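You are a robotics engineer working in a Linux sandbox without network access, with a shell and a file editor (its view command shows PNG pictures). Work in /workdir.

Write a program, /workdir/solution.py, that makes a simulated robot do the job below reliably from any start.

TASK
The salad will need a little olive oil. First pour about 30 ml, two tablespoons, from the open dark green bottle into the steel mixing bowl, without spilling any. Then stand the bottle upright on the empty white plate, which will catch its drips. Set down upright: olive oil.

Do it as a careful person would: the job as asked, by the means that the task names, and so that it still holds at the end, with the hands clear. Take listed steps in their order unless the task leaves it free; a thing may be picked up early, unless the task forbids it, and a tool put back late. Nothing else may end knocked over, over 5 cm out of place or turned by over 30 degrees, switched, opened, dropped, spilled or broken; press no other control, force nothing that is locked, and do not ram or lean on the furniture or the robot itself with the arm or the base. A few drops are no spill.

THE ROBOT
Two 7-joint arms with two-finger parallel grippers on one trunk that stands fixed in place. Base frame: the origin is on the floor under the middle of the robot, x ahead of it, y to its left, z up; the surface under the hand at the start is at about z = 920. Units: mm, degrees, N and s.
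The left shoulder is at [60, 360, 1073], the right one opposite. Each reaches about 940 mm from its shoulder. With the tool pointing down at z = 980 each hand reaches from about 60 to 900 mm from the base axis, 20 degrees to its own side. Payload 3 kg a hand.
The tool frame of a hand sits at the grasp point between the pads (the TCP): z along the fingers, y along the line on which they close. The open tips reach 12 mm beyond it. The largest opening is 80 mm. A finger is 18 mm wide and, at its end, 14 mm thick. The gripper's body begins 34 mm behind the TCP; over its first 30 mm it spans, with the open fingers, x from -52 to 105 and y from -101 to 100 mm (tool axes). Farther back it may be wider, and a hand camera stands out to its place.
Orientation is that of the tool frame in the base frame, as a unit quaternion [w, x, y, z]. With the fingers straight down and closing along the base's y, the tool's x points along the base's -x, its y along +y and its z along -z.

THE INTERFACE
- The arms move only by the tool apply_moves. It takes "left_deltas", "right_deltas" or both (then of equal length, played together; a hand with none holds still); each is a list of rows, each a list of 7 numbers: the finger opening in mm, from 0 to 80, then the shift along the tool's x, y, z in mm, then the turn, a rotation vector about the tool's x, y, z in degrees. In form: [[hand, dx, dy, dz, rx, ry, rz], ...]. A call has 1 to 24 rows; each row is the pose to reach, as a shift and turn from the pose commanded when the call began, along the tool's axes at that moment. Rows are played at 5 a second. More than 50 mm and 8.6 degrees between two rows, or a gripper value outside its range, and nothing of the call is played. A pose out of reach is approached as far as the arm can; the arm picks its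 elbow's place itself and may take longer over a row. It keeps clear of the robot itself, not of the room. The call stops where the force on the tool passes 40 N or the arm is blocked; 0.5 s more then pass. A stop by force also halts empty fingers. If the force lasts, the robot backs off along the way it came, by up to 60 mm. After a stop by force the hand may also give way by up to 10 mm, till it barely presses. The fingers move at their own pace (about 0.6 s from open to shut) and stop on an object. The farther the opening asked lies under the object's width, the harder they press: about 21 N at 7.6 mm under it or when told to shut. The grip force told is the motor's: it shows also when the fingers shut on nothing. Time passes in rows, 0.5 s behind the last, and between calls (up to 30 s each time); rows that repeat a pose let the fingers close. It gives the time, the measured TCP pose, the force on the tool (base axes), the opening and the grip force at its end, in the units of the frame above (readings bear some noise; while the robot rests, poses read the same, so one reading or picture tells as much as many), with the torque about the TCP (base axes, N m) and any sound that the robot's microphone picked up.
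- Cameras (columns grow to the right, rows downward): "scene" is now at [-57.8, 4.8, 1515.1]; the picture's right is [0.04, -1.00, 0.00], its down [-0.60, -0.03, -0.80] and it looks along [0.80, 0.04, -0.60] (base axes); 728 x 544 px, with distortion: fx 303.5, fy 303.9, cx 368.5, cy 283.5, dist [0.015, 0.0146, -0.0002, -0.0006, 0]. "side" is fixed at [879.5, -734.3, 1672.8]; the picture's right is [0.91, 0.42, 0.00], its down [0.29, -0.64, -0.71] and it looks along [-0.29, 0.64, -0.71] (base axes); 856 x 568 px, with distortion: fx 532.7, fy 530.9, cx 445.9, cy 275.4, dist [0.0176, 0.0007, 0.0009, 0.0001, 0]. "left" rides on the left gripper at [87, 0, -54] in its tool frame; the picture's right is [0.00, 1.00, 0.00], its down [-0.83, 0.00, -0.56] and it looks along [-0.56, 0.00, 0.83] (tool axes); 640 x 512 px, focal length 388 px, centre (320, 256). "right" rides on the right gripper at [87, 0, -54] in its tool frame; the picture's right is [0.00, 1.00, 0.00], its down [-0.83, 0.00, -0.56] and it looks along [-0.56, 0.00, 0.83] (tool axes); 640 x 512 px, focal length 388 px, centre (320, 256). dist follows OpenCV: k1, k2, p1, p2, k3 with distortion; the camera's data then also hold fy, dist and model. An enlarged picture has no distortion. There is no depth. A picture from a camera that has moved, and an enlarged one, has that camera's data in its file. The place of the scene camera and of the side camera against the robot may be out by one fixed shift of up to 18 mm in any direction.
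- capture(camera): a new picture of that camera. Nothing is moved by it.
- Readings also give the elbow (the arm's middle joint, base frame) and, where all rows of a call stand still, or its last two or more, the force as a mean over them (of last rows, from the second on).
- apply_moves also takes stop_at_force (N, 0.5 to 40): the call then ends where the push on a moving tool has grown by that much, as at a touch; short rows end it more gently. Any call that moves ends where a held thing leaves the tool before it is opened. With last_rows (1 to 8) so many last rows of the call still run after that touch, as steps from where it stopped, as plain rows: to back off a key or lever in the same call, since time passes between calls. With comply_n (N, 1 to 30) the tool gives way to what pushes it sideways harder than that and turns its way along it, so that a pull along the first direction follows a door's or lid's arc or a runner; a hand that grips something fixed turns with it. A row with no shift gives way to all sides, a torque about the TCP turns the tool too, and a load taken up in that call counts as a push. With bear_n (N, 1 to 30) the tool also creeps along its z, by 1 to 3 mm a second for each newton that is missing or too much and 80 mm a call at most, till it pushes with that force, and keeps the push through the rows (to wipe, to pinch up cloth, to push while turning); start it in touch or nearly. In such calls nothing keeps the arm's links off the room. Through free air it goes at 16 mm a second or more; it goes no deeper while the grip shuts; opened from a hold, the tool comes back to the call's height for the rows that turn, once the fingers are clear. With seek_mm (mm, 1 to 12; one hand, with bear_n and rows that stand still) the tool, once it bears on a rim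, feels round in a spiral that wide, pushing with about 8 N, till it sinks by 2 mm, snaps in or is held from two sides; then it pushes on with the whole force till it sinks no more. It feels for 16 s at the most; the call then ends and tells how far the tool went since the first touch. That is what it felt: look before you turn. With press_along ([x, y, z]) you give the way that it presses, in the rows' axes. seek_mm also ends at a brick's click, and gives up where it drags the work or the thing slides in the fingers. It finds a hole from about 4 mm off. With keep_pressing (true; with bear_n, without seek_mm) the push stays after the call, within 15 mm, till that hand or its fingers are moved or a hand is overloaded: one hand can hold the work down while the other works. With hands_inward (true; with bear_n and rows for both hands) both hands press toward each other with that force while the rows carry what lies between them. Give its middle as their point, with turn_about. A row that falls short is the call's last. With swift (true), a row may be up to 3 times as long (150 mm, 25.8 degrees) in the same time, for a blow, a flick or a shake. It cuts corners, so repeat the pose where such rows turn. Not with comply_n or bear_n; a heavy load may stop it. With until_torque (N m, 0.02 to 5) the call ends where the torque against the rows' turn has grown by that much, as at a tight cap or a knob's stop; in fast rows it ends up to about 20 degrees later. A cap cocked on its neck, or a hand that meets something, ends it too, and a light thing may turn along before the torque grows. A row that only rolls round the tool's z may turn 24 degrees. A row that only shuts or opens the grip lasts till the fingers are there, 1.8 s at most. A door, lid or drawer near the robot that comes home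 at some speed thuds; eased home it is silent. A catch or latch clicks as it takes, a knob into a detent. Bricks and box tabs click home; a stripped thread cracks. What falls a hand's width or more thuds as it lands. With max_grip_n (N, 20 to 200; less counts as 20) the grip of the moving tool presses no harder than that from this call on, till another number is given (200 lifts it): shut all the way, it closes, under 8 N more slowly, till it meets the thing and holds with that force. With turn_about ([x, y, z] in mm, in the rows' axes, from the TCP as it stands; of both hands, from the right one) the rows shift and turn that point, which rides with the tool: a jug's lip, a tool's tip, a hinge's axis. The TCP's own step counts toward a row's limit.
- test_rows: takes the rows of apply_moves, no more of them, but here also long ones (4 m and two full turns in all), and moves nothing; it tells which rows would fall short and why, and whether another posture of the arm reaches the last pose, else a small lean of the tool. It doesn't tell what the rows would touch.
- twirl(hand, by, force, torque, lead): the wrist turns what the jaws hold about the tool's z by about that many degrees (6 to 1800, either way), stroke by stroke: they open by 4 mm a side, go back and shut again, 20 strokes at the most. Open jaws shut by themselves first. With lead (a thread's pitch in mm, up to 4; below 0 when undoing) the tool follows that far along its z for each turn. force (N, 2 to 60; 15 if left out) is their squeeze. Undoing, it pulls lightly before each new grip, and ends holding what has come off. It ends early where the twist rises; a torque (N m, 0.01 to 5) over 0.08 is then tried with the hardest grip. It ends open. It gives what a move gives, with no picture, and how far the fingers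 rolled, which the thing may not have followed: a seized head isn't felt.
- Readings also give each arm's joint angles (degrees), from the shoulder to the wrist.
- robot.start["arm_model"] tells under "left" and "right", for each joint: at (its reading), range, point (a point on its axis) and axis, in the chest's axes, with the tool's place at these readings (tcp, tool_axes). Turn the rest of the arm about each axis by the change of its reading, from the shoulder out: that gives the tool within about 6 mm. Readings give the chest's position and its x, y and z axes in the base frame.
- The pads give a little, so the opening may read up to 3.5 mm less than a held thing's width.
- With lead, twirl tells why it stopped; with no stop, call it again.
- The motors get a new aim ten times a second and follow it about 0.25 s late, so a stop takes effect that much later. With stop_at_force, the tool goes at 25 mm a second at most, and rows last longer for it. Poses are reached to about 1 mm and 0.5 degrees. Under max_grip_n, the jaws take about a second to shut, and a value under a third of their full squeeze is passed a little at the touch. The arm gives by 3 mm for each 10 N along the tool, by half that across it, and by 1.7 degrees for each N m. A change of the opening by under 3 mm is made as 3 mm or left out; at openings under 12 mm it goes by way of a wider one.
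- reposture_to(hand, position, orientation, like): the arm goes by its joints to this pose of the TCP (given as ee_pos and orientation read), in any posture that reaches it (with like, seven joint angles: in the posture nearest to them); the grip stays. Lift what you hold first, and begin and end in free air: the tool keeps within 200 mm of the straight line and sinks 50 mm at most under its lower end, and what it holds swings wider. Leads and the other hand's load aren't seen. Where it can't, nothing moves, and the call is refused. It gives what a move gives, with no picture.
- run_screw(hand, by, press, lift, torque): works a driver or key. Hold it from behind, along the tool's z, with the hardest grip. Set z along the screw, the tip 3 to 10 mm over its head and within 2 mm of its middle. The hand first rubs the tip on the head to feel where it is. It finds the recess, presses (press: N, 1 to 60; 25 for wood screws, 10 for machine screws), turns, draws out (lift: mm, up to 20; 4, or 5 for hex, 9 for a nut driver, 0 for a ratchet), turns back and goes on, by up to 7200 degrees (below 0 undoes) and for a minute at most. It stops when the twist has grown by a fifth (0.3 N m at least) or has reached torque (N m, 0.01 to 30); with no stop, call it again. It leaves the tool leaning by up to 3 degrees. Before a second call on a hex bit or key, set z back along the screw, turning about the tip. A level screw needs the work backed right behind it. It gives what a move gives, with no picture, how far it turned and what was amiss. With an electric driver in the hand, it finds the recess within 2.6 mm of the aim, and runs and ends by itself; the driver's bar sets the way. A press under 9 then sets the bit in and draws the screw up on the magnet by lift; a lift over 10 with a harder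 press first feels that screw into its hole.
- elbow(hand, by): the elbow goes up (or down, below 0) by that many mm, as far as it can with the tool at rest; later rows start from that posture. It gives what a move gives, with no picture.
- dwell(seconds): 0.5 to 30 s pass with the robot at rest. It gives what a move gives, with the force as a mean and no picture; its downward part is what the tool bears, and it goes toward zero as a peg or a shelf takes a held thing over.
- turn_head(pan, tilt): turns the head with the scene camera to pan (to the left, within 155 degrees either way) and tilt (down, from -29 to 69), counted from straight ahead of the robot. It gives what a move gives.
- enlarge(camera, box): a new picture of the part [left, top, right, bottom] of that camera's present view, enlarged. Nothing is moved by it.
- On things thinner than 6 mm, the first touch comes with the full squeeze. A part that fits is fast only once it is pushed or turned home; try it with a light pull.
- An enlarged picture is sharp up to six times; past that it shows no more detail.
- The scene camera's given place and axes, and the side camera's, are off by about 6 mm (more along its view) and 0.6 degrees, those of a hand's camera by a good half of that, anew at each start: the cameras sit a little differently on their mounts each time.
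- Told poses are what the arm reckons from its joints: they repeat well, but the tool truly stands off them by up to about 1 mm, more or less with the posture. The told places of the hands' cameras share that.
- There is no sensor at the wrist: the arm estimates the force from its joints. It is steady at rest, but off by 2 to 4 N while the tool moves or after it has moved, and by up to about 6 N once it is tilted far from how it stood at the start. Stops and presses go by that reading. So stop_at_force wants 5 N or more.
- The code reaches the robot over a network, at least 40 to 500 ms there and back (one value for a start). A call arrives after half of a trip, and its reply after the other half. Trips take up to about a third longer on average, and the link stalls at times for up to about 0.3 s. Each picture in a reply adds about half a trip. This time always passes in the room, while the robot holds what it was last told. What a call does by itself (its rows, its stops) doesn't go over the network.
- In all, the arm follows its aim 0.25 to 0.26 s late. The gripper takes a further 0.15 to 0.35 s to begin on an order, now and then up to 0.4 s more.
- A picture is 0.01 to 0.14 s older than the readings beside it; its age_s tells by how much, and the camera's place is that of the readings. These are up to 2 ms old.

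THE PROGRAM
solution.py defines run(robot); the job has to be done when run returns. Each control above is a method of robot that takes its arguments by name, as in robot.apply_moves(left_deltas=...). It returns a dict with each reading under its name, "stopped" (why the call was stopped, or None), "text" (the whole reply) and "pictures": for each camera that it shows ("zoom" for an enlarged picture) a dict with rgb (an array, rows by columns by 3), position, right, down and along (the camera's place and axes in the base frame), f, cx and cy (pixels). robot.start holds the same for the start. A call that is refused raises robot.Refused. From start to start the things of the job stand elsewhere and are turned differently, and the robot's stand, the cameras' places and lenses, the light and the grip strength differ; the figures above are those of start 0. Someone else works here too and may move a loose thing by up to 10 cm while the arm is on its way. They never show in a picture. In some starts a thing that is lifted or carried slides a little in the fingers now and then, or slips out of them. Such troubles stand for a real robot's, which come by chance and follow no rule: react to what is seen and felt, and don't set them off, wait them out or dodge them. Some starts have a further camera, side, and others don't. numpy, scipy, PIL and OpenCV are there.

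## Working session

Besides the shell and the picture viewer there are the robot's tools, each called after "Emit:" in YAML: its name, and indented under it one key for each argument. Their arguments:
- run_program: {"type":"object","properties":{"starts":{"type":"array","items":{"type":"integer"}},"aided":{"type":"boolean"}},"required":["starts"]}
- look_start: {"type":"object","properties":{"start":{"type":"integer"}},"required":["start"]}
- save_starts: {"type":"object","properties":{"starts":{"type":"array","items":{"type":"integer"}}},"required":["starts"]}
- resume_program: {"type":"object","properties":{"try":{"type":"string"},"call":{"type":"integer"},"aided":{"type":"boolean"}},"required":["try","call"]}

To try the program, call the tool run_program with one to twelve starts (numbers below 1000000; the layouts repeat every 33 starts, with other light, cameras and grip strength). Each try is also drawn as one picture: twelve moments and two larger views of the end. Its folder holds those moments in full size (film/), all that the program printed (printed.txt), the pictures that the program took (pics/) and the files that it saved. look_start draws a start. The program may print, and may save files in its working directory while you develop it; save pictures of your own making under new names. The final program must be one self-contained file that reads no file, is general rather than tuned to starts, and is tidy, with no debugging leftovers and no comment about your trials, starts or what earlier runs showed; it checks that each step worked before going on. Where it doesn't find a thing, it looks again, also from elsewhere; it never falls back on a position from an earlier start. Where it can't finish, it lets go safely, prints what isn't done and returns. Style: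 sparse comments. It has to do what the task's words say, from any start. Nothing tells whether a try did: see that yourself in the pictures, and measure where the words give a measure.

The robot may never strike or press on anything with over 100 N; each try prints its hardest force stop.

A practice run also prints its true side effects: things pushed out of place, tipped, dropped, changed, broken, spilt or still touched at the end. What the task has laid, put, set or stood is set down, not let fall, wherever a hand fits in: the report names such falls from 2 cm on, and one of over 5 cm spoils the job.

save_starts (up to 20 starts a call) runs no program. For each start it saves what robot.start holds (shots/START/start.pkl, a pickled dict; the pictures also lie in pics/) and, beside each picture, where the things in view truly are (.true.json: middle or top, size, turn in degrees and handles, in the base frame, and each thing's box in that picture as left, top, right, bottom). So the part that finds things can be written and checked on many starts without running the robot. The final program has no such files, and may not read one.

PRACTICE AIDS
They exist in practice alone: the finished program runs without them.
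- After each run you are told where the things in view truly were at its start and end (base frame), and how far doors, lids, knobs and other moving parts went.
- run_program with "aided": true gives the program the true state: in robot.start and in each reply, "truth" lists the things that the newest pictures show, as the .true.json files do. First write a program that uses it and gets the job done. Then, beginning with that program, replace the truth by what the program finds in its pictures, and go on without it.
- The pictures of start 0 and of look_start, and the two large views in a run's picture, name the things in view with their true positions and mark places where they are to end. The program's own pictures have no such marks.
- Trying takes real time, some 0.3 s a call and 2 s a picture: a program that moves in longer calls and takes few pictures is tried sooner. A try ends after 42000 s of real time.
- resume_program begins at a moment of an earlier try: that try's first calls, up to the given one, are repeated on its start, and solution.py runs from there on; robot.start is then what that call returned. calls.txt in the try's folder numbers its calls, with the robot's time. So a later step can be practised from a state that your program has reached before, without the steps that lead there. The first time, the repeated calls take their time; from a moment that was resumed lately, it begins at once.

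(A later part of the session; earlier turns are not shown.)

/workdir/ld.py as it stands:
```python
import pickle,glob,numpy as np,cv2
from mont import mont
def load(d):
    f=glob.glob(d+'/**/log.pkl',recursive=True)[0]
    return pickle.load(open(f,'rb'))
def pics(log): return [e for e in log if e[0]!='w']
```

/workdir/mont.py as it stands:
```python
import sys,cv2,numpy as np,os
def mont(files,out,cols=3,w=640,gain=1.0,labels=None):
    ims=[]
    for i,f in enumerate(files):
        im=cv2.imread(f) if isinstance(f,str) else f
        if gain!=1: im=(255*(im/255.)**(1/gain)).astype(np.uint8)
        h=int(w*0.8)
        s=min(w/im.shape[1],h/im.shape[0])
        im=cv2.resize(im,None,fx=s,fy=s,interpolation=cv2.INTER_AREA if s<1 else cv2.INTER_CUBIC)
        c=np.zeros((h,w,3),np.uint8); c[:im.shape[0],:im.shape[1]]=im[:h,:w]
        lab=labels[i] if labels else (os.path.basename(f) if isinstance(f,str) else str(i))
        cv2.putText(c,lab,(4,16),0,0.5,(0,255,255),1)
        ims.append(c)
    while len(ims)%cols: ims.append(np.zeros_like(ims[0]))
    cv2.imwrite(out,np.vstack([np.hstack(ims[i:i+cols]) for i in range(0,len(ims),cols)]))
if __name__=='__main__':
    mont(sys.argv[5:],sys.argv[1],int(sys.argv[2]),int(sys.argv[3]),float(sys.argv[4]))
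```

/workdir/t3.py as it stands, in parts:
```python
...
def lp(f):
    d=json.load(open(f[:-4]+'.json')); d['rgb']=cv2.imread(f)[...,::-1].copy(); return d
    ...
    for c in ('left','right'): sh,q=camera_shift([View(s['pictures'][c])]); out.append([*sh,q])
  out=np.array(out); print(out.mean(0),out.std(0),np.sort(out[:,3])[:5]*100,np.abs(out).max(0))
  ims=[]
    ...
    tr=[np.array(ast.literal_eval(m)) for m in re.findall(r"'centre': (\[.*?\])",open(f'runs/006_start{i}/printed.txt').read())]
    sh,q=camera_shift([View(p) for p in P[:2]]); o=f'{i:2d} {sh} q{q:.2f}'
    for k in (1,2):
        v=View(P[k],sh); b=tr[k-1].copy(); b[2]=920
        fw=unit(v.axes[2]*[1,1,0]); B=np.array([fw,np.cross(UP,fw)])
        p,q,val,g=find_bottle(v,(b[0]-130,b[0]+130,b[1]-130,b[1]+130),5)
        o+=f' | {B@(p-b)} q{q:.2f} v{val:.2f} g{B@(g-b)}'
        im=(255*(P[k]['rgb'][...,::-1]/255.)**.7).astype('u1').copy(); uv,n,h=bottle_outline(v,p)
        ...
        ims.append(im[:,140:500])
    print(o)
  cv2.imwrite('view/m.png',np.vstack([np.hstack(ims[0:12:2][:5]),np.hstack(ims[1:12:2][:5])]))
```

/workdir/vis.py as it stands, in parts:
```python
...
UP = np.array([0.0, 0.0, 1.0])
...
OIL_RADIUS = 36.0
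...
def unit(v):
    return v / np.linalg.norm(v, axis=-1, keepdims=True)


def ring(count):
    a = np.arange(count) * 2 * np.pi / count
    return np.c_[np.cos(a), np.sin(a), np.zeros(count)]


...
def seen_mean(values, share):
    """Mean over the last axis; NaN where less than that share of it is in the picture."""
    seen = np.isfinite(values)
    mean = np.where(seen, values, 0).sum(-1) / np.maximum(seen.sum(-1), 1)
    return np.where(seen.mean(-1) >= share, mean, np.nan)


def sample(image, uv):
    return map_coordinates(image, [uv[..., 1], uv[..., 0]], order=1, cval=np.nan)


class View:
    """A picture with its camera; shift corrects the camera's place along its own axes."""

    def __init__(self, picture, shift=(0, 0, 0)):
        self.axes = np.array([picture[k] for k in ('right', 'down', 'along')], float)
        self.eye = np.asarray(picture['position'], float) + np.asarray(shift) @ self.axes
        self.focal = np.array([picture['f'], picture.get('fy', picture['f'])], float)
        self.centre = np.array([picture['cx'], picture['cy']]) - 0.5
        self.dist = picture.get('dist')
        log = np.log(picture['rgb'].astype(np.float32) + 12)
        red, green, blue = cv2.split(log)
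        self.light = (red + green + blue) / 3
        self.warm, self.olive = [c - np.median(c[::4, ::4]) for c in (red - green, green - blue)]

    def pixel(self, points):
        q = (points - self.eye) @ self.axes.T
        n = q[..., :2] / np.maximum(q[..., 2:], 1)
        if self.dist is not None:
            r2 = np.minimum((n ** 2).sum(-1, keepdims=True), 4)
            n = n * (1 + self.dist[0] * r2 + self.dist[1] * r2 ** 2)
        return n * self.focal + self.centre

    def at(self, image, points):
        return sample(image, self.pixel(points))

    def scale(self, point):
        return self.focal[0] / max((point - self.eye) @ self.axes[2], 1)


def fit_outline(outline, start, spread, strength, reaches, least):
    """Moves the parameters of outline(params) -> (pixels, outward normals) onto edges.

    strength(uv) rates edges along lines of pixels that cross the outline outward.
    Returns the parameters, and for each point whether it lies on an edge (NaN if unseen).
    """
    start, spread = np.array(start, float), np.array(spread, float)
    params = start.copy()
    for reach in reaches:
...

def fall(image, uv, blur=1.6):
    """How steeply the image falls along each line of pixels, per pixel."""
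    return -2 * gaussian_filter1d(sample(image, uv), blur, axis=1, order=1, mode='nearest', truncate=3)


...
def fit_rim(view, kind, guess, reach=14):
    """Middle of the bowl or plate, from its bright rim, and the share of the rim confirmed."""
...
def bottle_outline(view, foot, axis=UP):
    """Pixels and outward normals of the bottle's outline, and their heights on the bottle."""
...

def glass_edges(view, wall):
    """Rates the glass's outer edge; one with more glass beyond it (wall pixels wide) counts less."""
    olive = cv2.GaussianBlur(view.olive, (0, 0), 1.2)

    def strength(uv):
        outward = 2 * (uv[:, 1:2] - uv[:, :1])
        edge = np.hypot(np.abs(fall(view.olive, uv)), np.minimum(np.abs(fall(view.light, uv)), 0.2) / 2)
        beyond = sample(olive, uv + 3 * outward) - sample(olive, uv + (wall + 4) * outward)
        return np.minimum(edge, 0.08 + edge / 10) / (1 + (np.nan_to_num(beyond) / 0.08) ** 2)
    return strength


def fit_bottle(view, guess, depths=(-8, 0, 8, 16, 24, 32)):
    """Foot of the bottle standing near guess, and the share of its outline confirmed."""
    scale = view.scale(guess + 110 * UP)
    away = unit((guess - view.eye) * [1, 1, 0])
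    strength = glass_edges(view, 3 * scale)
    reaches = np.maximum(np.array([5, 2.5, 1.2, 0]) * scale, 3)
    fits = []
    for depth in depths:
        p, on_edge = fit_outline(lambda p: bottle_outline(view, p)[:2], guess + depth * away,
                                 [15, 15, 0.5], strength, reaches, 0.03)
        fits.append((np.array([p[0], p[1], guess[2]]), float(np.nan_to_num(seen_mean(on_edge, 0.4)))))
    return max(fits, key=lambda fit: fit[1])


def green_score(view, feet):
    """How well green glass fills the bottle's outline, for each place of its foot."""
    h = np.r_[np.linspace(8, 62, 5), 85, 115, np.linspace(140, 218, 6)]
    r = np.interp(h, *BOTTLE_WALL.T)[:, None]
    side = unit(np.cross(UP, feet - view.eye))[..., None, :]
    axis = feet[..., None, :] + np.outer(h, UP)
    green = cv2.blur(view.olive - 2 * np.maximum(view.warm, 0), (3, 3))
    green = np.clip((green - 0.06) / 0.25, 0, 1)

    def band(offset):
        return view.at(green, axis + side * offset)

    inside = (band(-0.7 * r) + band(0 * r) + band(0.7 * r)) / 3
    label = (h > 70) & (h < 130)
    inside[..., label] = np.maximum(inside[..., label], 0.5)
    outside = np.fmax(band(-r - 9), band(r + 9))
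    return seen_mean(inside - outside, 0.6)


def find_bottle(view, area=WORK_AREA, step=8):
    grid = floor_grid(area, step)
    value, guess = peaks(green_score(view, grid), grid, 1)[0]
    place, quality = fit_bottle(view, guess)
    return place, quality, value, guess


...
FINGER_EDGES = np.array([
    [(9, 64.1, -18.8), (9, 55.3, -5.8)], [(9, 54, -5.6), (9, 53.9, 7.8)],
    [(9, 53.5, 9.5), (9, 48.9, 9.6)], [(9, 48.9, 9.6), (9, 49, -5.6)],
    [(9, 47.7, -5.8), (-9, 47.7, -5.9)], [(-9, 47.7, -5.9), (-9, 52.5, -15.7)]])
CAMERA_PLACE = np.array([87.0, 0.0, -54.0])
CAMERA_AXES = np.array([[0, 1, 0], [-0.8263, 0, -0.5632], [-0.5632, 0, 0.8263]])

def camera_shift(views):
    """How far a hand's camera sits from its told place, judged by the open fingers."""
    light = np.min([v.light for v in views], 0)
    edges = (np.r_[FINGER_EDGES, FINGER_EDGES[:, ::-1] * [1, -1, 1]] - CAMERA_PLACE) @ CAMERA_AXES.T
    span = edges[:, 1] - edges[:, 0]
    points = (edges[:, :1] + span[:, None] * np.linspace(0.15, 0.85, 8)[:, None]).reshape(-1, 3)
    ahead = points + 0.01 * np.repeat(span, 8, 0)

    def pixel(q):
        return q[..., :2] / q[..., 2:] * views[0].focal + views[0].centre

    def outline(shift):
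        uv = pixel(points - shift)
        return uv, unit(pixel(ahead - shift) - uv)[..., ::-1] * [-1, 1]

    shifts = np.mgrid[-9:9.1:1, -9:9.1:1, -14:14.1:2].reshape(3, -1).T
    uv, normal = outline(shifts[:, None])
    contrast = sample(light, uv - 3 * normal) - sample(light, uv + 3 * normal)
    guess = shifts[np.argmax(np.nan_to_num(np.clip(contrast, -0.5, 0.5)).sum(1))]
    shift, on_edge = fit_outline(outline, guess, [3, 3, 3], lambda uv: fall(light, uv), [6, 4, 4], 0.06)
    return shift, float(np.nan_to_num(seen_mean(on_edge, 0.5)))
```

View /workdir/view/m.png

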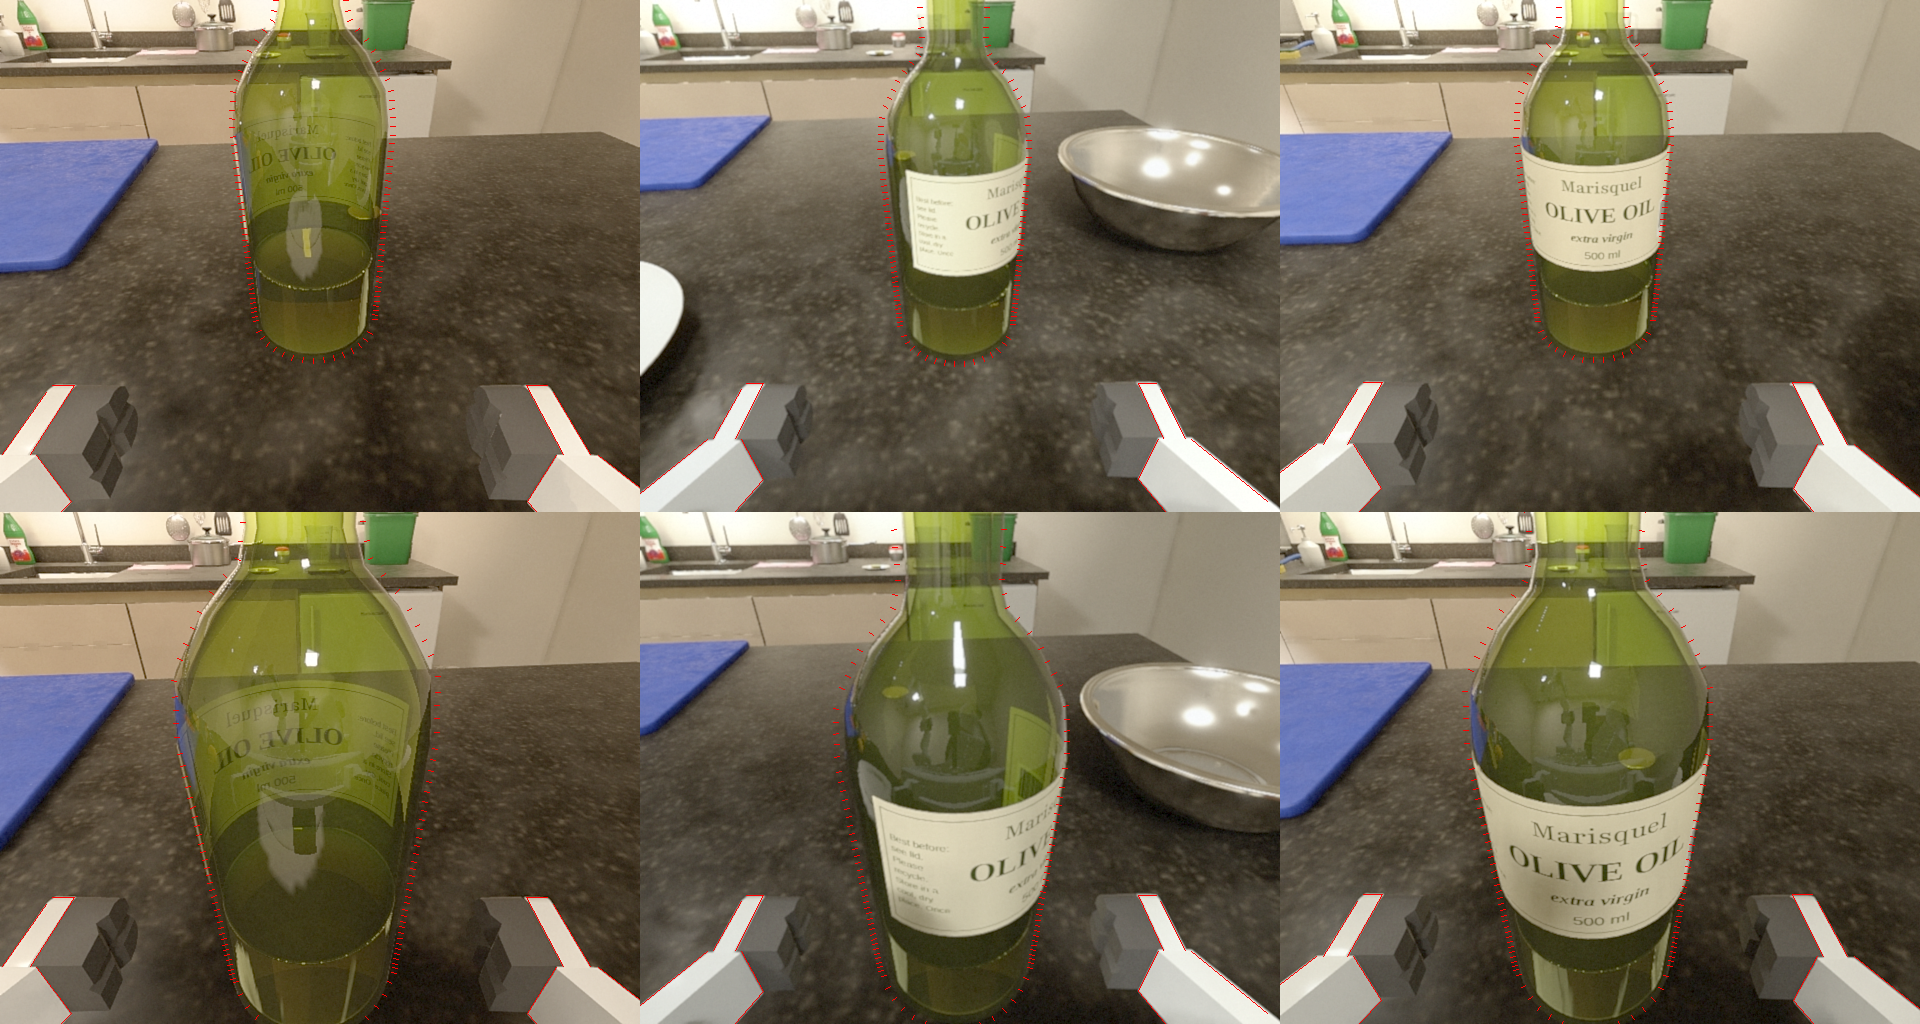

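```bash
cd /workdir && python3 - <<'E'
s=open('vis.py').read()
s=s.replace('''    """A picture with its camera; shift corrects the camera's place along its own axes."""

    def __init__(self, picture, shift=(0, 0, 0)):
        self.axes = np.array([picture[k] for k in ('right', 'down', 'along')], float)
        self.eye = np.asarray(picture['position'], float) + np.asarray(shift) @ self.axes
''','''    """A picture with its camera; mount corrects the camera's place and turn in its own axes."""

    def __init__(self, picture, mount=np.zeros(6)):
        axes = np.array([picture[k] for k in ('right', 'down', 'along')], float)
        self.eye = np.asarray(picture['position'], float) + mount[:3] @ axes
        self.axes = turn(mount[3:]).T @ axes
''')
s=s.replace('''def ring(count):''','''def turn(degrees):
    return Rotation.from_rotvec(degrees, degrees=True).as_matrix()


def ring(count):''')
a=s.index('def camera_shift')
s=s[:a]+'''def camera_mount(views):
    """How a hand's camera sits off its told place, judged by the open fingers."""
    light = np.min([v.light for v in views], 0)
    edges = (np.r_[FINGER_EDGES, FINGER_EDGES[:, ::-1] * [1, -1, 1]] - CAMERA_PLACE) @ CAMERA_AXES.T
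    span = edges[:, 1] - edges[:, 0]
    points = (edges[:, :1] + span[:, None] * np.linspace(0.15, 0.85, 8)[:, None]).reshape(-1, 3)
    ahead = points + 0.01 * np.repeat(span, 8, 0)

    def outline(shift, axes=np.eye(3)):
        uv, further = [q[..., :2] / q[..., 2:] * views[0].focal + views[0].centre
                       for q in ((points - shift) @ axes, (ahead - shift) @ axes)]
        return uv, unit(further - uv)[..., ::-1] * [-1, 1]

    shifts = np.mgrid[-9:9.1:1, -9:9.1:1, -16:16.1:2].reshape(3, -1).T
    uv, normal = outline(shifts[:, None])
    contrast = sample(light, uv - 3 * normal) - sample(light, uv + 3 * normal)
    guess = shifts[np.argmax(np.nan_to_num(np.clip(contrast, -0.5, 0.5)).sum(1))]
    mount, on_edge = fit_outline(lambda p: outline(p[:3], turn(p[3:])), [*guess, 0, 0, 0],
                                 [4, 4, 4, 0.3, 0.3, 1.5], lambda uv: fall(light, uv), [6, 4, 4, 4], 0.06)
    return mount, float(np.nan_to_num(seen_mean(on_edge, 0.5)))
'''
a=s.index('def glass_edges'); b=s.index('def fit_bottle')
s=s[:a]+'''def glass_edges(view, wall):
    """Rates the glass's outer edge; one with more glass beyond it (wall pixels wide) counts less."""
    olive = cv2.GaussianBlur(view.olive, (0, 0), 1.2)

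    def along(values):
        return gaussian_filter1d(values, 1.5, axis=0, truncate=2)

    def strength(uv):
        outward = 2 * (uv[:, 1:2] - uv[:, :1])
        edge = np.hypot(along(fall(view.olive, uv)), along(fall(view.light, uv)) / 2)
        beyond = along(sample(olive, uv + 3.5 * outward) - sample(olive, uv + (wall + 4) * outward))
        return np.minimum(edge, 0.08 + edge / 10) / (1 + (np.nan_to_num(beyond) / 0.1) ** 2)
    return strength


'''+s[b:]
s=s.replace("[15, 15, 0.5], strength, reaches, 0.03)","[15, 15, 0.7], strength, reaches, 0.035)")
open('vis.py','w').write(s)
E
sed -i 's/camera_shift/camera_mount/g; s/out\[:,3\]/out[:,6]/' t3.py; time python3 t3.py 2>&1 | grep -v Warn
```

```text
[ 0.1  0.   0.5 -0.  -0.  -0.   0.9] [2.  2.1 4.7 0.  0.  0.2 0. ] [83.8 85.3 86.4 86.8 87.6] [ 4.2  4.5 12.5  0.1  0.1  0.4  1. ]
 1 [ 2.4 -2.1 -0.2 -0.   0.   0.1] q1.00 | [-0.7 -0.4] q0.82 v0.91 g[-25.4  -2.3] | [-0.4 -0.5] q0.76 v0.72 g[-25.4  -2.4]
 2 [ 0.9 -2.  -4.5 -0.1  0.  -0.3] q1.00 | [ 0.2 -0. ] q0.88 v1.00 g[-10.   -0.1] | [ 0.3 -0. ] q0.72 v0.98 g[15.   0.2]
 3 [ 4.2  0.8 12.5  0.   0.  -0. ] q1.00 | [15.  -1.6] q0.48 v0.88 g[-14.5  -6.4] | [-10.6  -2.8] q0.45 v0.90 g[-4.5 -5.5]
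 4 [-2.9  2.4 -3.2 -0.   0.   0.1] q1.00 | [ 0.1 -0.3] q0.65 v0.81 g[-24.9  -1.9] | [-0.4 -0.3] q0.69 v0.79 g[-25.3   3.1]
 5 [ 2.8 -1.4  3.9  0.1  0.  -0.2] q1.00 | [-1.7 -0.6] q0.70 v0.91 g[-30.   -1.3] | [-2.7 -0.5] q0.70 v0.75 g[-25.   -1.1]
 6 [ 2.5 -3.  -3.2 -0.1  0.   0.1] q1.00 | [-0.2  0.3] q0.89 v0.90 g[-20.   -1.2] | [-0.4  0.4] q0.72 v0.85 g[-20.   -1.2]
 7 [ 0.7  1.2 -4.5  0.   0.   0. ] q1.00 | [0.2 0.5] q0.79 v0.83 g[-19.9  -2.1] | [-0.4  0.8] q0.76 v0.85 g[-14.9  -1.6]
 8 [0.1 4.2 3.9 0.  0.  0.4] q0.95 | [ 1.5 -0.6] q0.72 v0.90 g[-25.5  -1.4] | [ 1.  -0.5] q0.65 v0.78 g[-19.8   2.9]
 9 [-0.4  0.1 -6.9  0.1  0.   0.3] q1.00 | [-0.9 -0.2] q0.61 v0.76 g[-30.4   1.9] | [0.6 0.1] q0.69 v0.78 g[-19.9  -2.1]
10 [ 1.8  2.7 -3.9  0.1  0.  -0.3] q1.00 | [-1.4  0.4] q0.76 v0.80 g[-24.9  -1.8] | [-1.1  0.1] q0.80 v0.79 g[-24.9  -1.9]
11 [-0.5 -2.2  3.   0.   0.   0.2] q1.00 | [-1.9 -0.4] q0.74 v0.83 g[-34.7  -4.4] | [-1.6 -0.4] q0.70 v0.78 g[-24.8  -3.2]
12 [ 2.6 -4.3 -4.9  0.   0.   0.3] q0.99 | [-0.2 -2.1] q0.70 v0.88 g[-29.8  -3.3] | [ 1. -2.] q0.62 v0.73 g[-14.9  -1.7]
real	0m7.621s
user	0m7.352s
sys	0m0.464s
```

```bash
cd /workdir && cat > t4.py <<'E'
from t3 import *
rows=[]
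for i,k in ((3,1),(3,2),(12,2),(2,2),(5,2)):
    fs=sorted(glob.glob(f'runs/006_start{i}/pics/*right.png')); P=[lp(f) for f in fs]
    tr=[np.array(ast.literal_eval(m)) for m in re.findall(r"'centre': (\[.*?\])",open(f'runs/006_start{i}/printed.txt').read())]
    sh,q=camera_mount([View(p) for p in P[:2]])
    v=View(P[k],sh); b=tr[k-1].copy(); b[2]=920
    uv,n,h=bottle_outline(v,b); st=np.arange(-25,25,.5); L=uv[:,None]+st[:,None]*n[:,None]
    r=glass_edges(v,3*v.scale(b+110*UP))(L)
    a=np.hstack([np.nan_to_num(sample(v.olive,L))*250+60,np.nan_to_num(sample(v.light,L)-3)*100,np.nan_to_num(r)*2500]); a[::8,50::100]=255
    rows.append(cv2.resize(np.clip(a,0,255).astype('u1'),None,fx=1.28,fy=3.5))
cv2.imwrite('view/m.png',np.hstack(rows))
E
python3 t4.py; grep -h -E "off|moved" runs/006_start12/printed.txt | cut -c1-60,150-260
```

```text
off 2.5 t 14.5 p [641.9, -90.2, 1029.6] dp [-0.01 -0.12 -0.4 -22.8, 123.9, 127.6, -127.0, 49.9, -16.5]
{'name': 'olive oil bottle', 'centre': [676.0, -92.0, 1034.0oved [0.   0.66 3.09]
```

View /workdir/view/m.png

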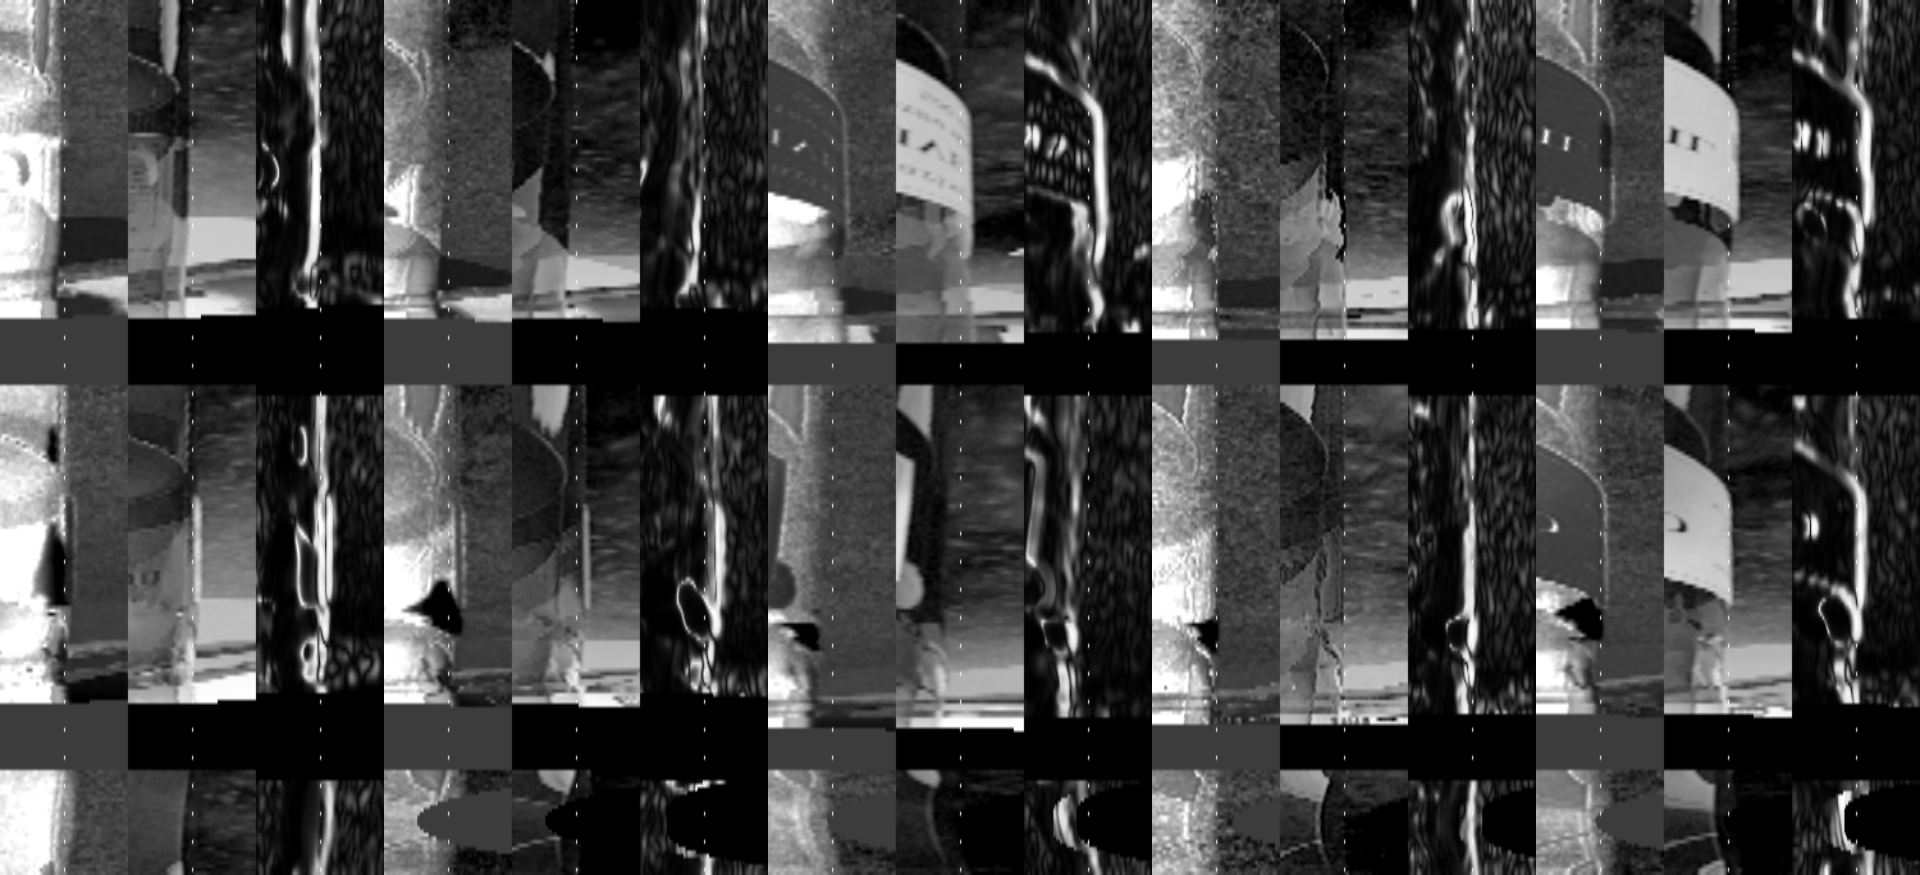

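```bash
cd /workdir && python3 - <<'E'
s=open('vis.py').read()
a=s.index('def fit_outline'); b=s.index('def fall')
s=s[:a]+'''def outline_slopes(outline, params):
    """The outline, and how far each of its points moves outward per unit of each parameter."""
    uv, normal = outline(params)
    moved = [outline(params + 0.02 * d)[0] for d in np.eye(len(params))]
    return uv, normal, np.stack([((m - uv) * normal).sum(1) / 0.02 for m in moved], 1)


def search_outline(outline, params, offsets, strength):
    """Of params plus each offset, those that lay the outline on the strongest edges."""
    uv, normal, slope = outline_slopes(outline, params)
    gaps = offsets @ slope.T
    reach = np.ceil(min(np.abs(gaps).max(), 90)) + 3
    steps = np.arange(-reach, reach + 0.1, 0.5)
    rating = np.nan_to_num(strength(uv[:, None] + steps[:, None] * normal[:, None]))
    rating = gaussian_filter1d(rating, 2, axis=1)
    index = np.clip(np.round(2 * (gaps + reach)).astype(int), 0, len(steps) - 1)
    return params + offsets[np.argmax(rating[np.arange(len(uv)), index].sum(1))]


def fit_outline(outline, start, spread, strength, reaches, least):
    """Moves the parameters of outline(params) -> (pixels, outward normals) onto edges.

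    strength(uv) rates edges along lines of pixels that cross the outline outward.
    Returns the parameters, and for each point whether it lies on an edge (NaN if unseen).
    """
    start, spread = np.array(start, float), np.array(spread, float)
    params = start.copy()
    for reach in reaches:
        uv, normal, slope = outline_slopes(outline, params)
        slope *= spread
        steps = np.arange(-reach - 3, reach + 3.1, 0.5)
        rating = strength(uv[:, None] + steps[:, None] * normal[:, None])
        seen = np.isfinite(rating[:, len(steps) // 2])
        rating = np.nan_to_num(rating)
        best = np.argmax(rating * np.exp(-0.5 * (steps / reach) ** 2), 1)
        rows = np.arange(len(uv))
        for _ in range(3):
            best = np.clip(best, 1, len(steps) - 2)
            best += np.argmax([rating[rows, best + k] for k in (-1, 0, 1)], 0) - 1
        best = np.clip(best, 1, len(steps) - 2)
        a, b, c = (rating[rows, best + k] for k in (-1, 0, 1))
        gap = steps[best] + np.clip(0.25 * (c - a) / np.maximum(2 * b - a - c, 1e-6), -0.3, 0.3)
        trust = np.clip(b / least - 0.5, 0, 1) * seen
        move = np.zeros(len(params))
        for width in np.array([1, 0.6, 0.35, 0.25, 0.25]) * max(reach, 4):
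            weight = trust / (1 + ((gap - slope @ move) / width) ** 2) ** 2 / 4
            move = np.linalg.solve(slope.T * weight @ slope + np.eye(len(params)),
                                   slope.T * weight @ gap - (params - start) / spread)
        params += move * spread
    on_edge = (np.abs(gap - slope @ move) < max(0.4 * reach, 1.2)) * trust
    return params, np.where(seen, on_edge, np.nan)


'''+s[b:]
a=s.index('def fit_bottle'); b=s.index('def green_score')
s=s[:a]+'''def fit_bottle(view, guess, depth=36, aside=10, height=4):
    """Foot of the upright bottle, within those distances of guess, and the share of outline confirmed."""
    away = unit((guess - view.eye) * [1, 1, 0])
    axes = np.array([away, np.cross(UP, away), UP])
    strength = glass_edges(view, 3 * view.scale(guess + 110 * UP))

    def outline(foot):
        return bottle_outline(view, foot)[:2]

    box = np.mgrid[-1:1:41j, -1:1:31j, -1:1:9j].reshape(3, -1).T
    foot = search_outline(outline, guess, box * [depth, aside, height] @ axes, strength)
    foot = search_outline(outline, foot, box * [depth / 3, aside / 2, height / 3] @ axes, strength)
    foot, on_edge = fit_outline(outline, foot, [5, 5, 2], strength, [5, 4, 4], 0.03)
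    return foot, float(np.nan_to_num(seen_mean(on_edge, 0.4)))


'''+s[b:]
s=s.replace("place, quality = fit_bottle(view, guess)","place, quality = fit_bottle(view, guess + 12 * unit((guess - view.eye) * [1, 1, 0]))")
open('vis.py','w').write(s)
s=open('t3.py').read()
s=s.replace("B=np.array([fw,np.cross(UP,fw)])","B=np.array([fw,np.cross(UP,fw),UP])").replace(" v{val:.2f} g{B@(g-b)}","")
s=s.replace("    print(o)","""    for k in (3,4):
        v=View(P[k],sh); b=tr[k-1]-114*UP; p,q=fit_bottle(v,b+B[0]*3+B[1]*2-UP*2,10,5,12); o+=f' | {B@(p-b)} q{q:.2f}'
    print(o)""").replace("o=f'{i:2d} {sh} q{q:.2f}'","o=f'{i:2d}'")
open('t3.py','w').write(s)
E
time python3 t3.py 2>&1 | grep -v Warn
```

```text
[ 0.1  0.   0.5 -0.  -0.  -0.   0.9] [2.  2.1 4.7 0.  0.  0.2 0. ] [83.8 85.3 86.4 86.8 87.6] [ 4.2  4.5 12.5  0.1  0.1  0.4  1. ]
 1 | [-0.5 -0.4 -0.5] q0.87 | [-0.3 -0.6 -0.7] q0.90 | [-0.2 -0.5 -0.2] q0.00 | [ 0.5 -0.3 -1.1] q0.00
 2 | [ 0.8 -0.  -1. ] q0.94 | [ 0.4  0.  -0.3] q0.83 | [ 1.4 -0.1 -0.1] q0.80 | [ 1.  -0.9  0.3] q0.69
 3 | [ 0.2  0.7 -2.8] q0.88 | [-1.6  1.1 -1. ] q0.86 | [ 0.2  1.3 -0.3] q0.00 | [ 0.6  1.2 -0.2] q0.00
 4 | [-0.8 -0.3  1.4] q0.83 | [-0.3 -0.3  0.4] q0.78 | [-1.2 -0.8 -0.4] q0.85 | [-0.8 -0.9 -0.5] q0.86
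 5 | [-0.1 -0.8 -2.5] q0.90 | [-2.7 -0.6 -1.5] q0.68 | [-0.8 -0.3 -0.3] q0.00 | [-1.  -0.5 -0.9] q0.00
 6 | [-0.5  0.3  0.7] q0.93 | [-0.6  0.4  0.6] q0.84 | [ 0.2 -0.   0. ] q0.00 | [-0.4 -0.6 -0.4] q0.00
 7 | [ 0.7  0.5 -0.9] q0.92 | [-0.2  0.8 -0.8] q0.84 | [-0.   0.9 -0.4] q0.77 | [-0.1  1.1 -0.7] q0.72
 8 | [ 2.4 -0.4 -1.6] q0.86 | [ 1.1 -0.6  0.1] q0.68 | [ 1.1  0.3 -0.4] q0.00 | [1.1 0.1 0.3] q0.00
 9 | [ 1.6 -0.1 -4.2] q0.92 | [ 1.   0.1 -2.7] q0.80 | [ 1.9 -0.  -2.4] q0.66 | [ 2.3 -0.5 -2.1] q0.64
10 | [-0.8  0.3 -1.2] q0.79 | [-1.   0.1 -0.6] q0.84 | [-0.2  0.4 -0.9] q0.00 | [-0.3  0.5 -0.2] q0.77
11 | [-0.6 -0.3 -1.8] q0.91 | [-1.6 -0.4 -0.4] q0.80 | [-0.4 -0.3 -0.2] q0.00 | [-0.2 -0.4 -0. ] q0.00
12 | [ 1.2 -1.9 -1.9] q0.87 | [ 1.  -2.  -1.5] q0.77 | [ 0.5 -1.2  0. ] q0.00 | [ 2.2 -0.3  0.7] q0.00
real	0m10.153s
user	0m14.217s
sys	0m1.093s
```

```bash
cd /workdir && cat >> vis.py <<'E'


def robust_fit(terms, values, width):
    weight = np.ones(len(values))
    for scale in (8, 4, 2, 1, 1, 1):
        fit = np.linalg.lstsq(terms * weight[:, None], values * weight, rcond=None)[0]
        miss = values - terms @ fit
        weight = 1 / (1 + (miss / (scale * width)) ** 2)
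    return fit, np.mean(np.abs(miss) < 1.5 * width)


def oil_in_bottle(view, foot):
    """Millilitres in the upright bottle, seen from the side at the oil's height; None if unclear."""
    away = unit((foot - view.eye) * [1, 1, 0])
    across, heights = np.arange(-56, 56.1, 0.2), np.arange(-20, 90.1, 0.2)
    plane = foot + heights[:, None, None] * UP + across[:, None] * np.cross(UP, away)
    olive = np.nan_to_num(view.at(view.olive, plane))
    green = view.at(view.light + (view.olive - view.warm) / 3, plane)
    green = np.nan_to_num(green, nan=np.nanmedian(green))

    middle = across[np.argmax(np.convolve(olive[150:400].mean(0), np.ones(380), 'same'))]
    columns = np.abs(across - middle) < 0.9 * OIL_RADIUS
    rise = gaussian_filter1d(cv2.blur(green, (7, 1)), 2.5, axis=0, order=1)[:, columns]
    profile = np.median(gaussian_filter1d(rise, 4, axis=0), 1)
    floor = np.argmin(np.where(heights < 25, profile, 0))
    top = np.argmax(np.where((heights > heights[floor] + 8) & (heights < heights[floor] + 68), profile, 0))

    x = (across[columns] - middle) / OIL_RADIUS
    terms = np.c_[np.ones(len(x)), x, np.sqrt(1 - x ** 2)]
    edges = []
    for row, sign in ((floor, -1), (top, 1)):
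        low = max(row - 20, 0)
        band = np.maximum(sign * rise[low:row + 21], 0) ** 4 + 1e-12
        fit, share = robust_fit(terms, heights[low:row + 21] @ band / band.sum(0), 0.15)
        edges.append((fit,share))

    rows = slice(floor + 10, top + 40)
    wall = gaussian_filter1d(view.at(view.light, plane[rows]), 2, axis=1, order=1)
    return middle, edges, np.nan_to_num(np.median(wall,0)), np.median(gaussian_filter1d(olive[rows],2,axis=1,order=1),0), green, olive
E
cat > t5.py <<'E'
from t3 import *
from ld import load
import lib0
np.set_printoptions(precision=2)
ims=[]
for d in ('007_start1','007_start3','007_start12','008_start2'):
    log=load('runs/'+d)
    for e in log:
        if e[0] in('level0','level1','bottom'):
            o=[o for o in e[2] if 'olive' in o['name']][0]; foot=np.array(o['centre'])-114*UP
            v=View(e[1]); m,ed,w,wo,g,ol=oil_in_bottle(v,foot)
            print(d,e[0],o['tilt'],round(m,1),ed,'depth',round(ed[1][0][0]-ed[0][0][0],2),'mid',round(ed[1][0][0]-ed[0][0][0]+ed[1][0][2]-ed[0][0][2],2))
            im=np.ascontiguousarray((255*(e[1]['rgb'][::-1,::-1,::-1]/255.)**.7).astype('u1')); ims.append(im)
            ims.append(cv2.cvtColor(np.clip(ol[::-1]*200+40,0,255).astype('u1'),cv2.COLOR_GRAY2BGR))
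mont(ims,'view/m.png',4,480)
E
python3 t5.py
```

```text
007_start1 level0 3 1.2 [(array([  1.17,   0.86, -11.7 ]), np.float64(0.8854489164086687)), (array([56.97,  0.3 , -4.12]), np.float64(0.9380804953560371))] depth 55.8 mid 63.39
007_start1 level1 2 0.0 [(array([-0.19,  0.49, -7.77]), np.float64(0.9690402476780186)), (array([46.47,  0.07, -2.49]), np.float64(0.9442724458204335))] depth 46.67 mid 51.95
007_start3 level0 0 0.4 [(array([ 2.8 , -0.01, -5.38]), np.float64(1.0)), (array([58.98, -0.05,  0.95]), np.float64(0.9907120743034056))] depth 56.18 mid 62.51
007_start3 level1 1 0.2 [(array([ 0.22,  0.52, -2.82]), np.float64(0.6037151702786377)), (array([58.98,  0.06,  0.33]), np.float64(1.0))] depth 58.76 mid 61.91
007_start12 level0 0 2.8 [(array([ 4.89,  0.25, -5.5 ]), np.float64(1.0)), (array([50.11,  0.1 ,  0.15]), np.float64(0.8359133126934984))] depth 45.23 mid 50.88
007_start12 level1 0 3.0 [(array([ 4.82,  0.13, -5.68]), np.float64(0.7801857585139319)), (array([51.39, -0.03, -2.06]), np.float64(0.7337461300309598))] depth 46.57 mid 50.18
008_start2 bottom 1 1.6 [(array([11.38, -0.14, -1.34]), np.float64(1.0)), (array([51.07,  0.24,  2.03]), np.float64(1.0))] depth 39.7 mid 43.06
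```

View /workdir/view/m.png

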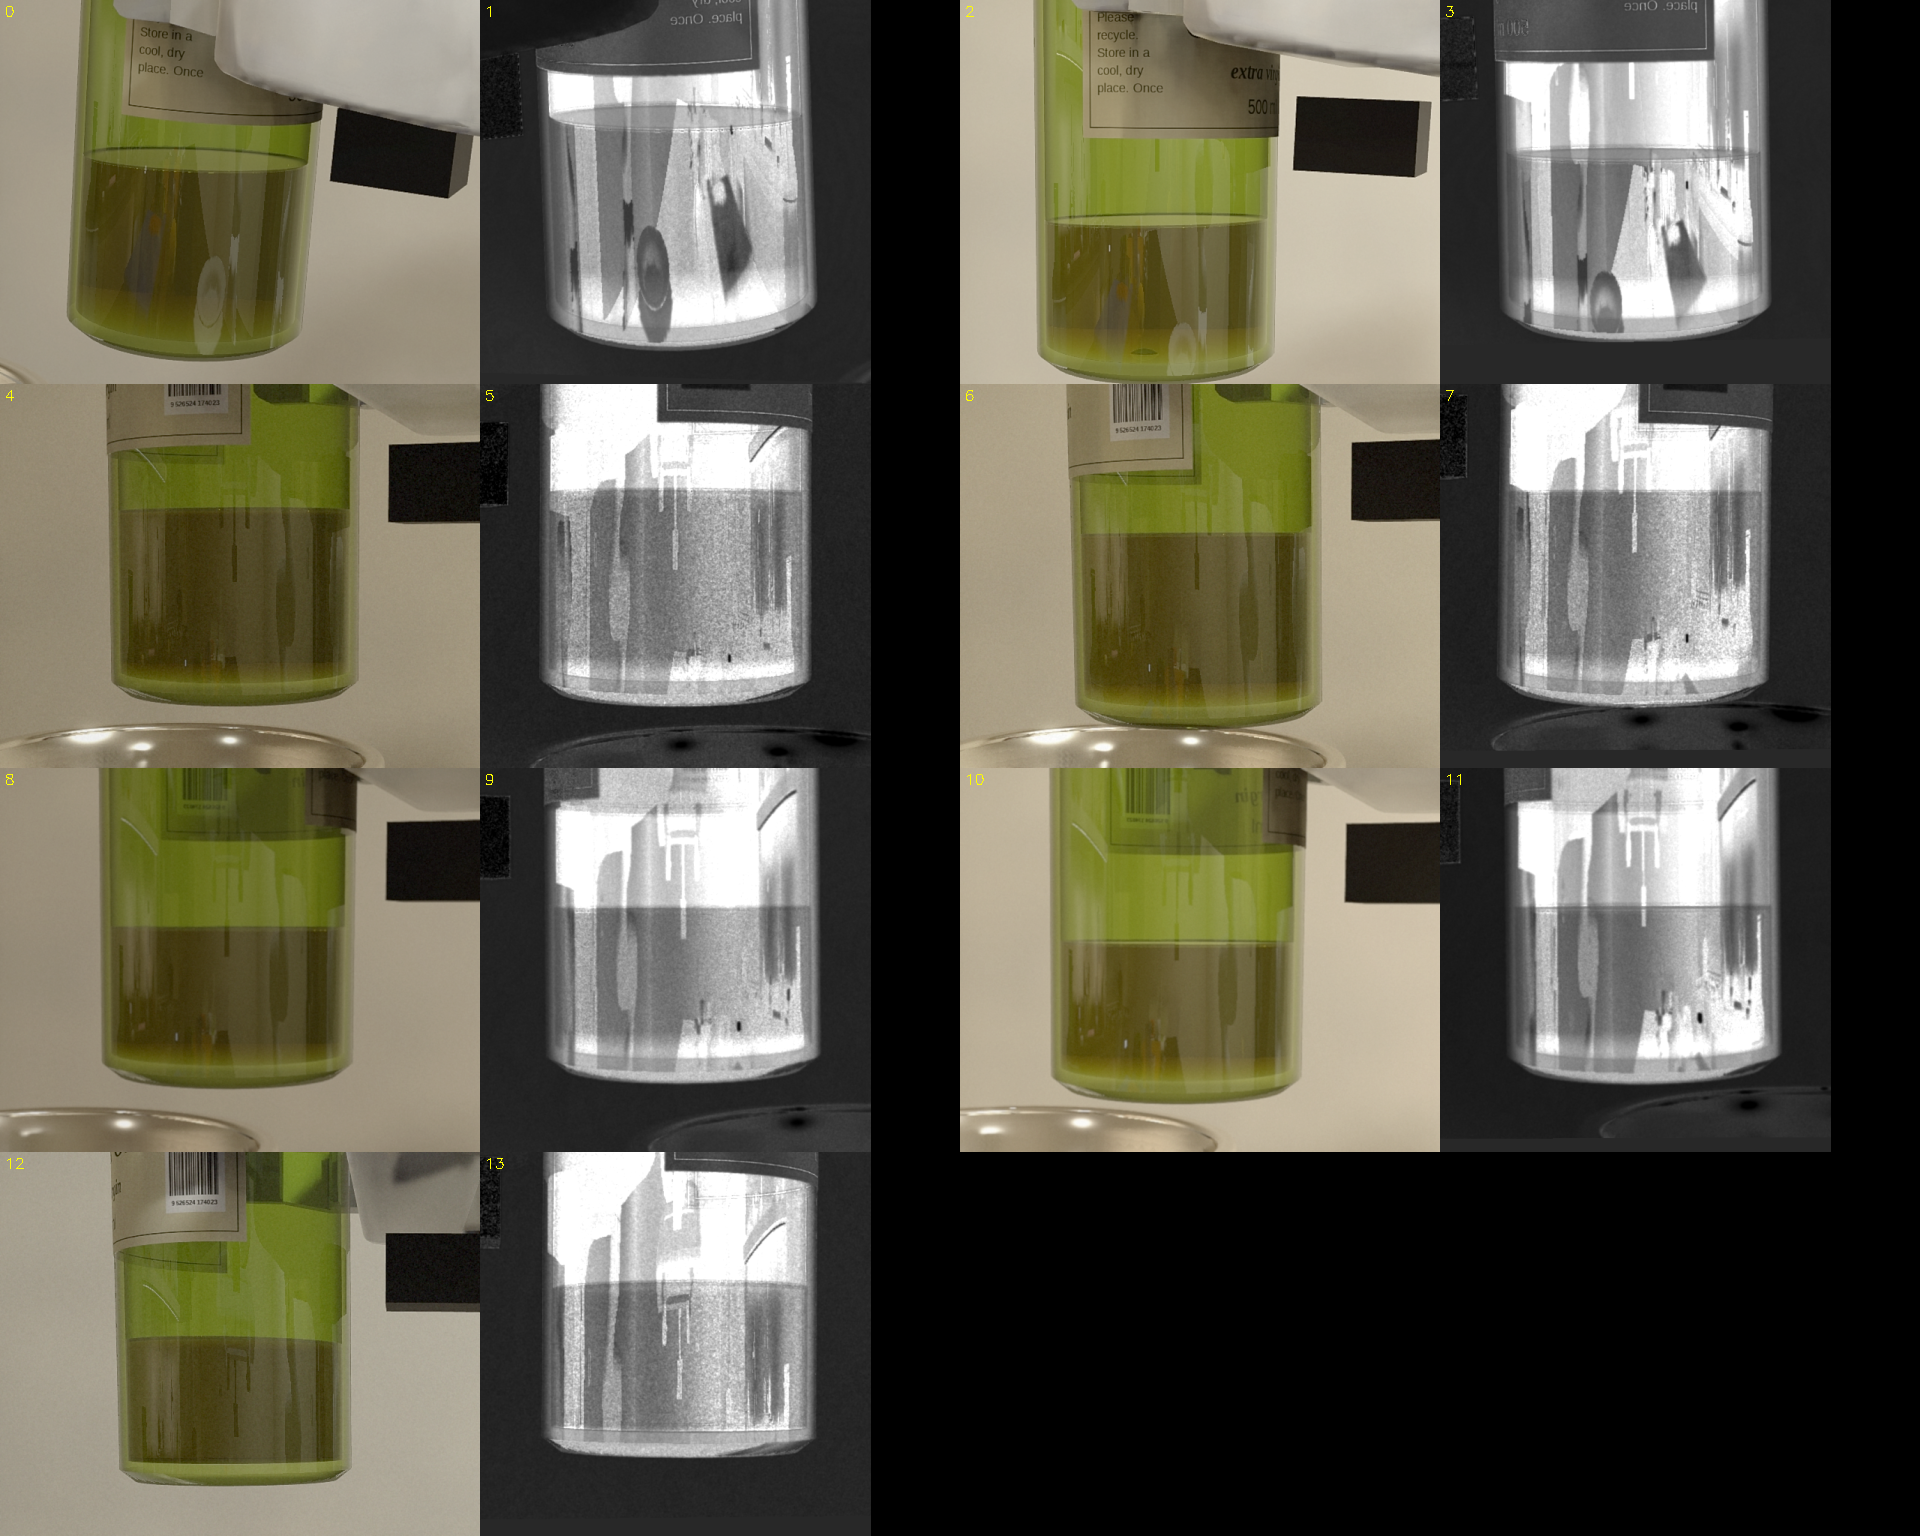

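```bash
cd /workdir && cat > t6.py <<'E'
from t3 import *
from ld import load
np.set_printoptions(precision=2)
log=load('runs/007_start1'); ims=[];lab=[]
P=[e for e in log if e[0]!='w']; print([e[0] for e in P])
print([(e[1],e[2],e[3]) for e in log if e[0]=='w'][15:])
ref=[e for e in P if e[0]=='ref'][0]; w=np.array([o for o in ref[2] if 'bowl' in o['name']][0]['centre']); w[2]=920
v0=View(ref[1]); c,q,r=fit_rim(v0,'bowl',w); print(c-w,q,r)
a=unit((c-v0.eye)*[1,1,0]); l=np.cross(UP,a); g=np.arange(80,-80,-.34)
X=c+5*UP+g[:,None,None]*a+g[None,:,None]*l
k=[i for i,e in enumerate(P) if e[0]=='ref'][0]
for e in P[k:]:
    if e[0][0] in 'he' or e[0] in('ref','p92','p91','p93'):
        uv=View(e[1]).pixel(X).astype('f4'); ims.append(cv2.remap(e[1]['rgb'][...,::-1].copy(),uv[...,0],uv[...,1],cv2.INTER_LINEAR)); lab.append(e[0])
ims.append(P[k+12][1]['rgb'][...,::-1].copy()); lab.append('raw')
mont(ims,'view/m.png',4,480,1.0,lab)
E
python3 t6.py
```

```text
['survey', 'far', 'near', 'at', 'grip', 'lift', 'far', 'near', 'at', 'grip', 'lift', 'lift2', 'level0wide', 'level0', 'level0hand', 'bowlwide', 'ref', 'p85', 'p86', 'p87', 'p88', 'p89', 'p90', 'p91', 'p92', 'h93.5', 'h93.5', 'h93.5', 'h93.5', 'h93.5', 'h93.5', 'h93.5', 'h93.5', 'end', 'end2', 'level1wide', 'level1', 'level1hand', 'plate', 'done']
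[(90, 76.2, -4.91), (90, 77.3, -4.9), (90, 78.5, -4.9), (91, 80.8, -5.38), (91, 82.2, -5.37), (91, 83.3, -5.36), (92, 85.6, -4.89), (92, 86.8, -4.87), (92, 87.9, -4.86), (93.5, 90.2, -4.03), (93.5, 91.7, -3.98), (93.5, 93.1, -3.93), (93.5, 94.5, -3.89), (93.5, 96.0, -3.86), (93.5, 97.4, -3.84), (93.5, 98.8, -3.82), (93.5, 100.2, -3.79)]
[-2.68  1.28  0.  ] 0.975 114.41024992079942
```

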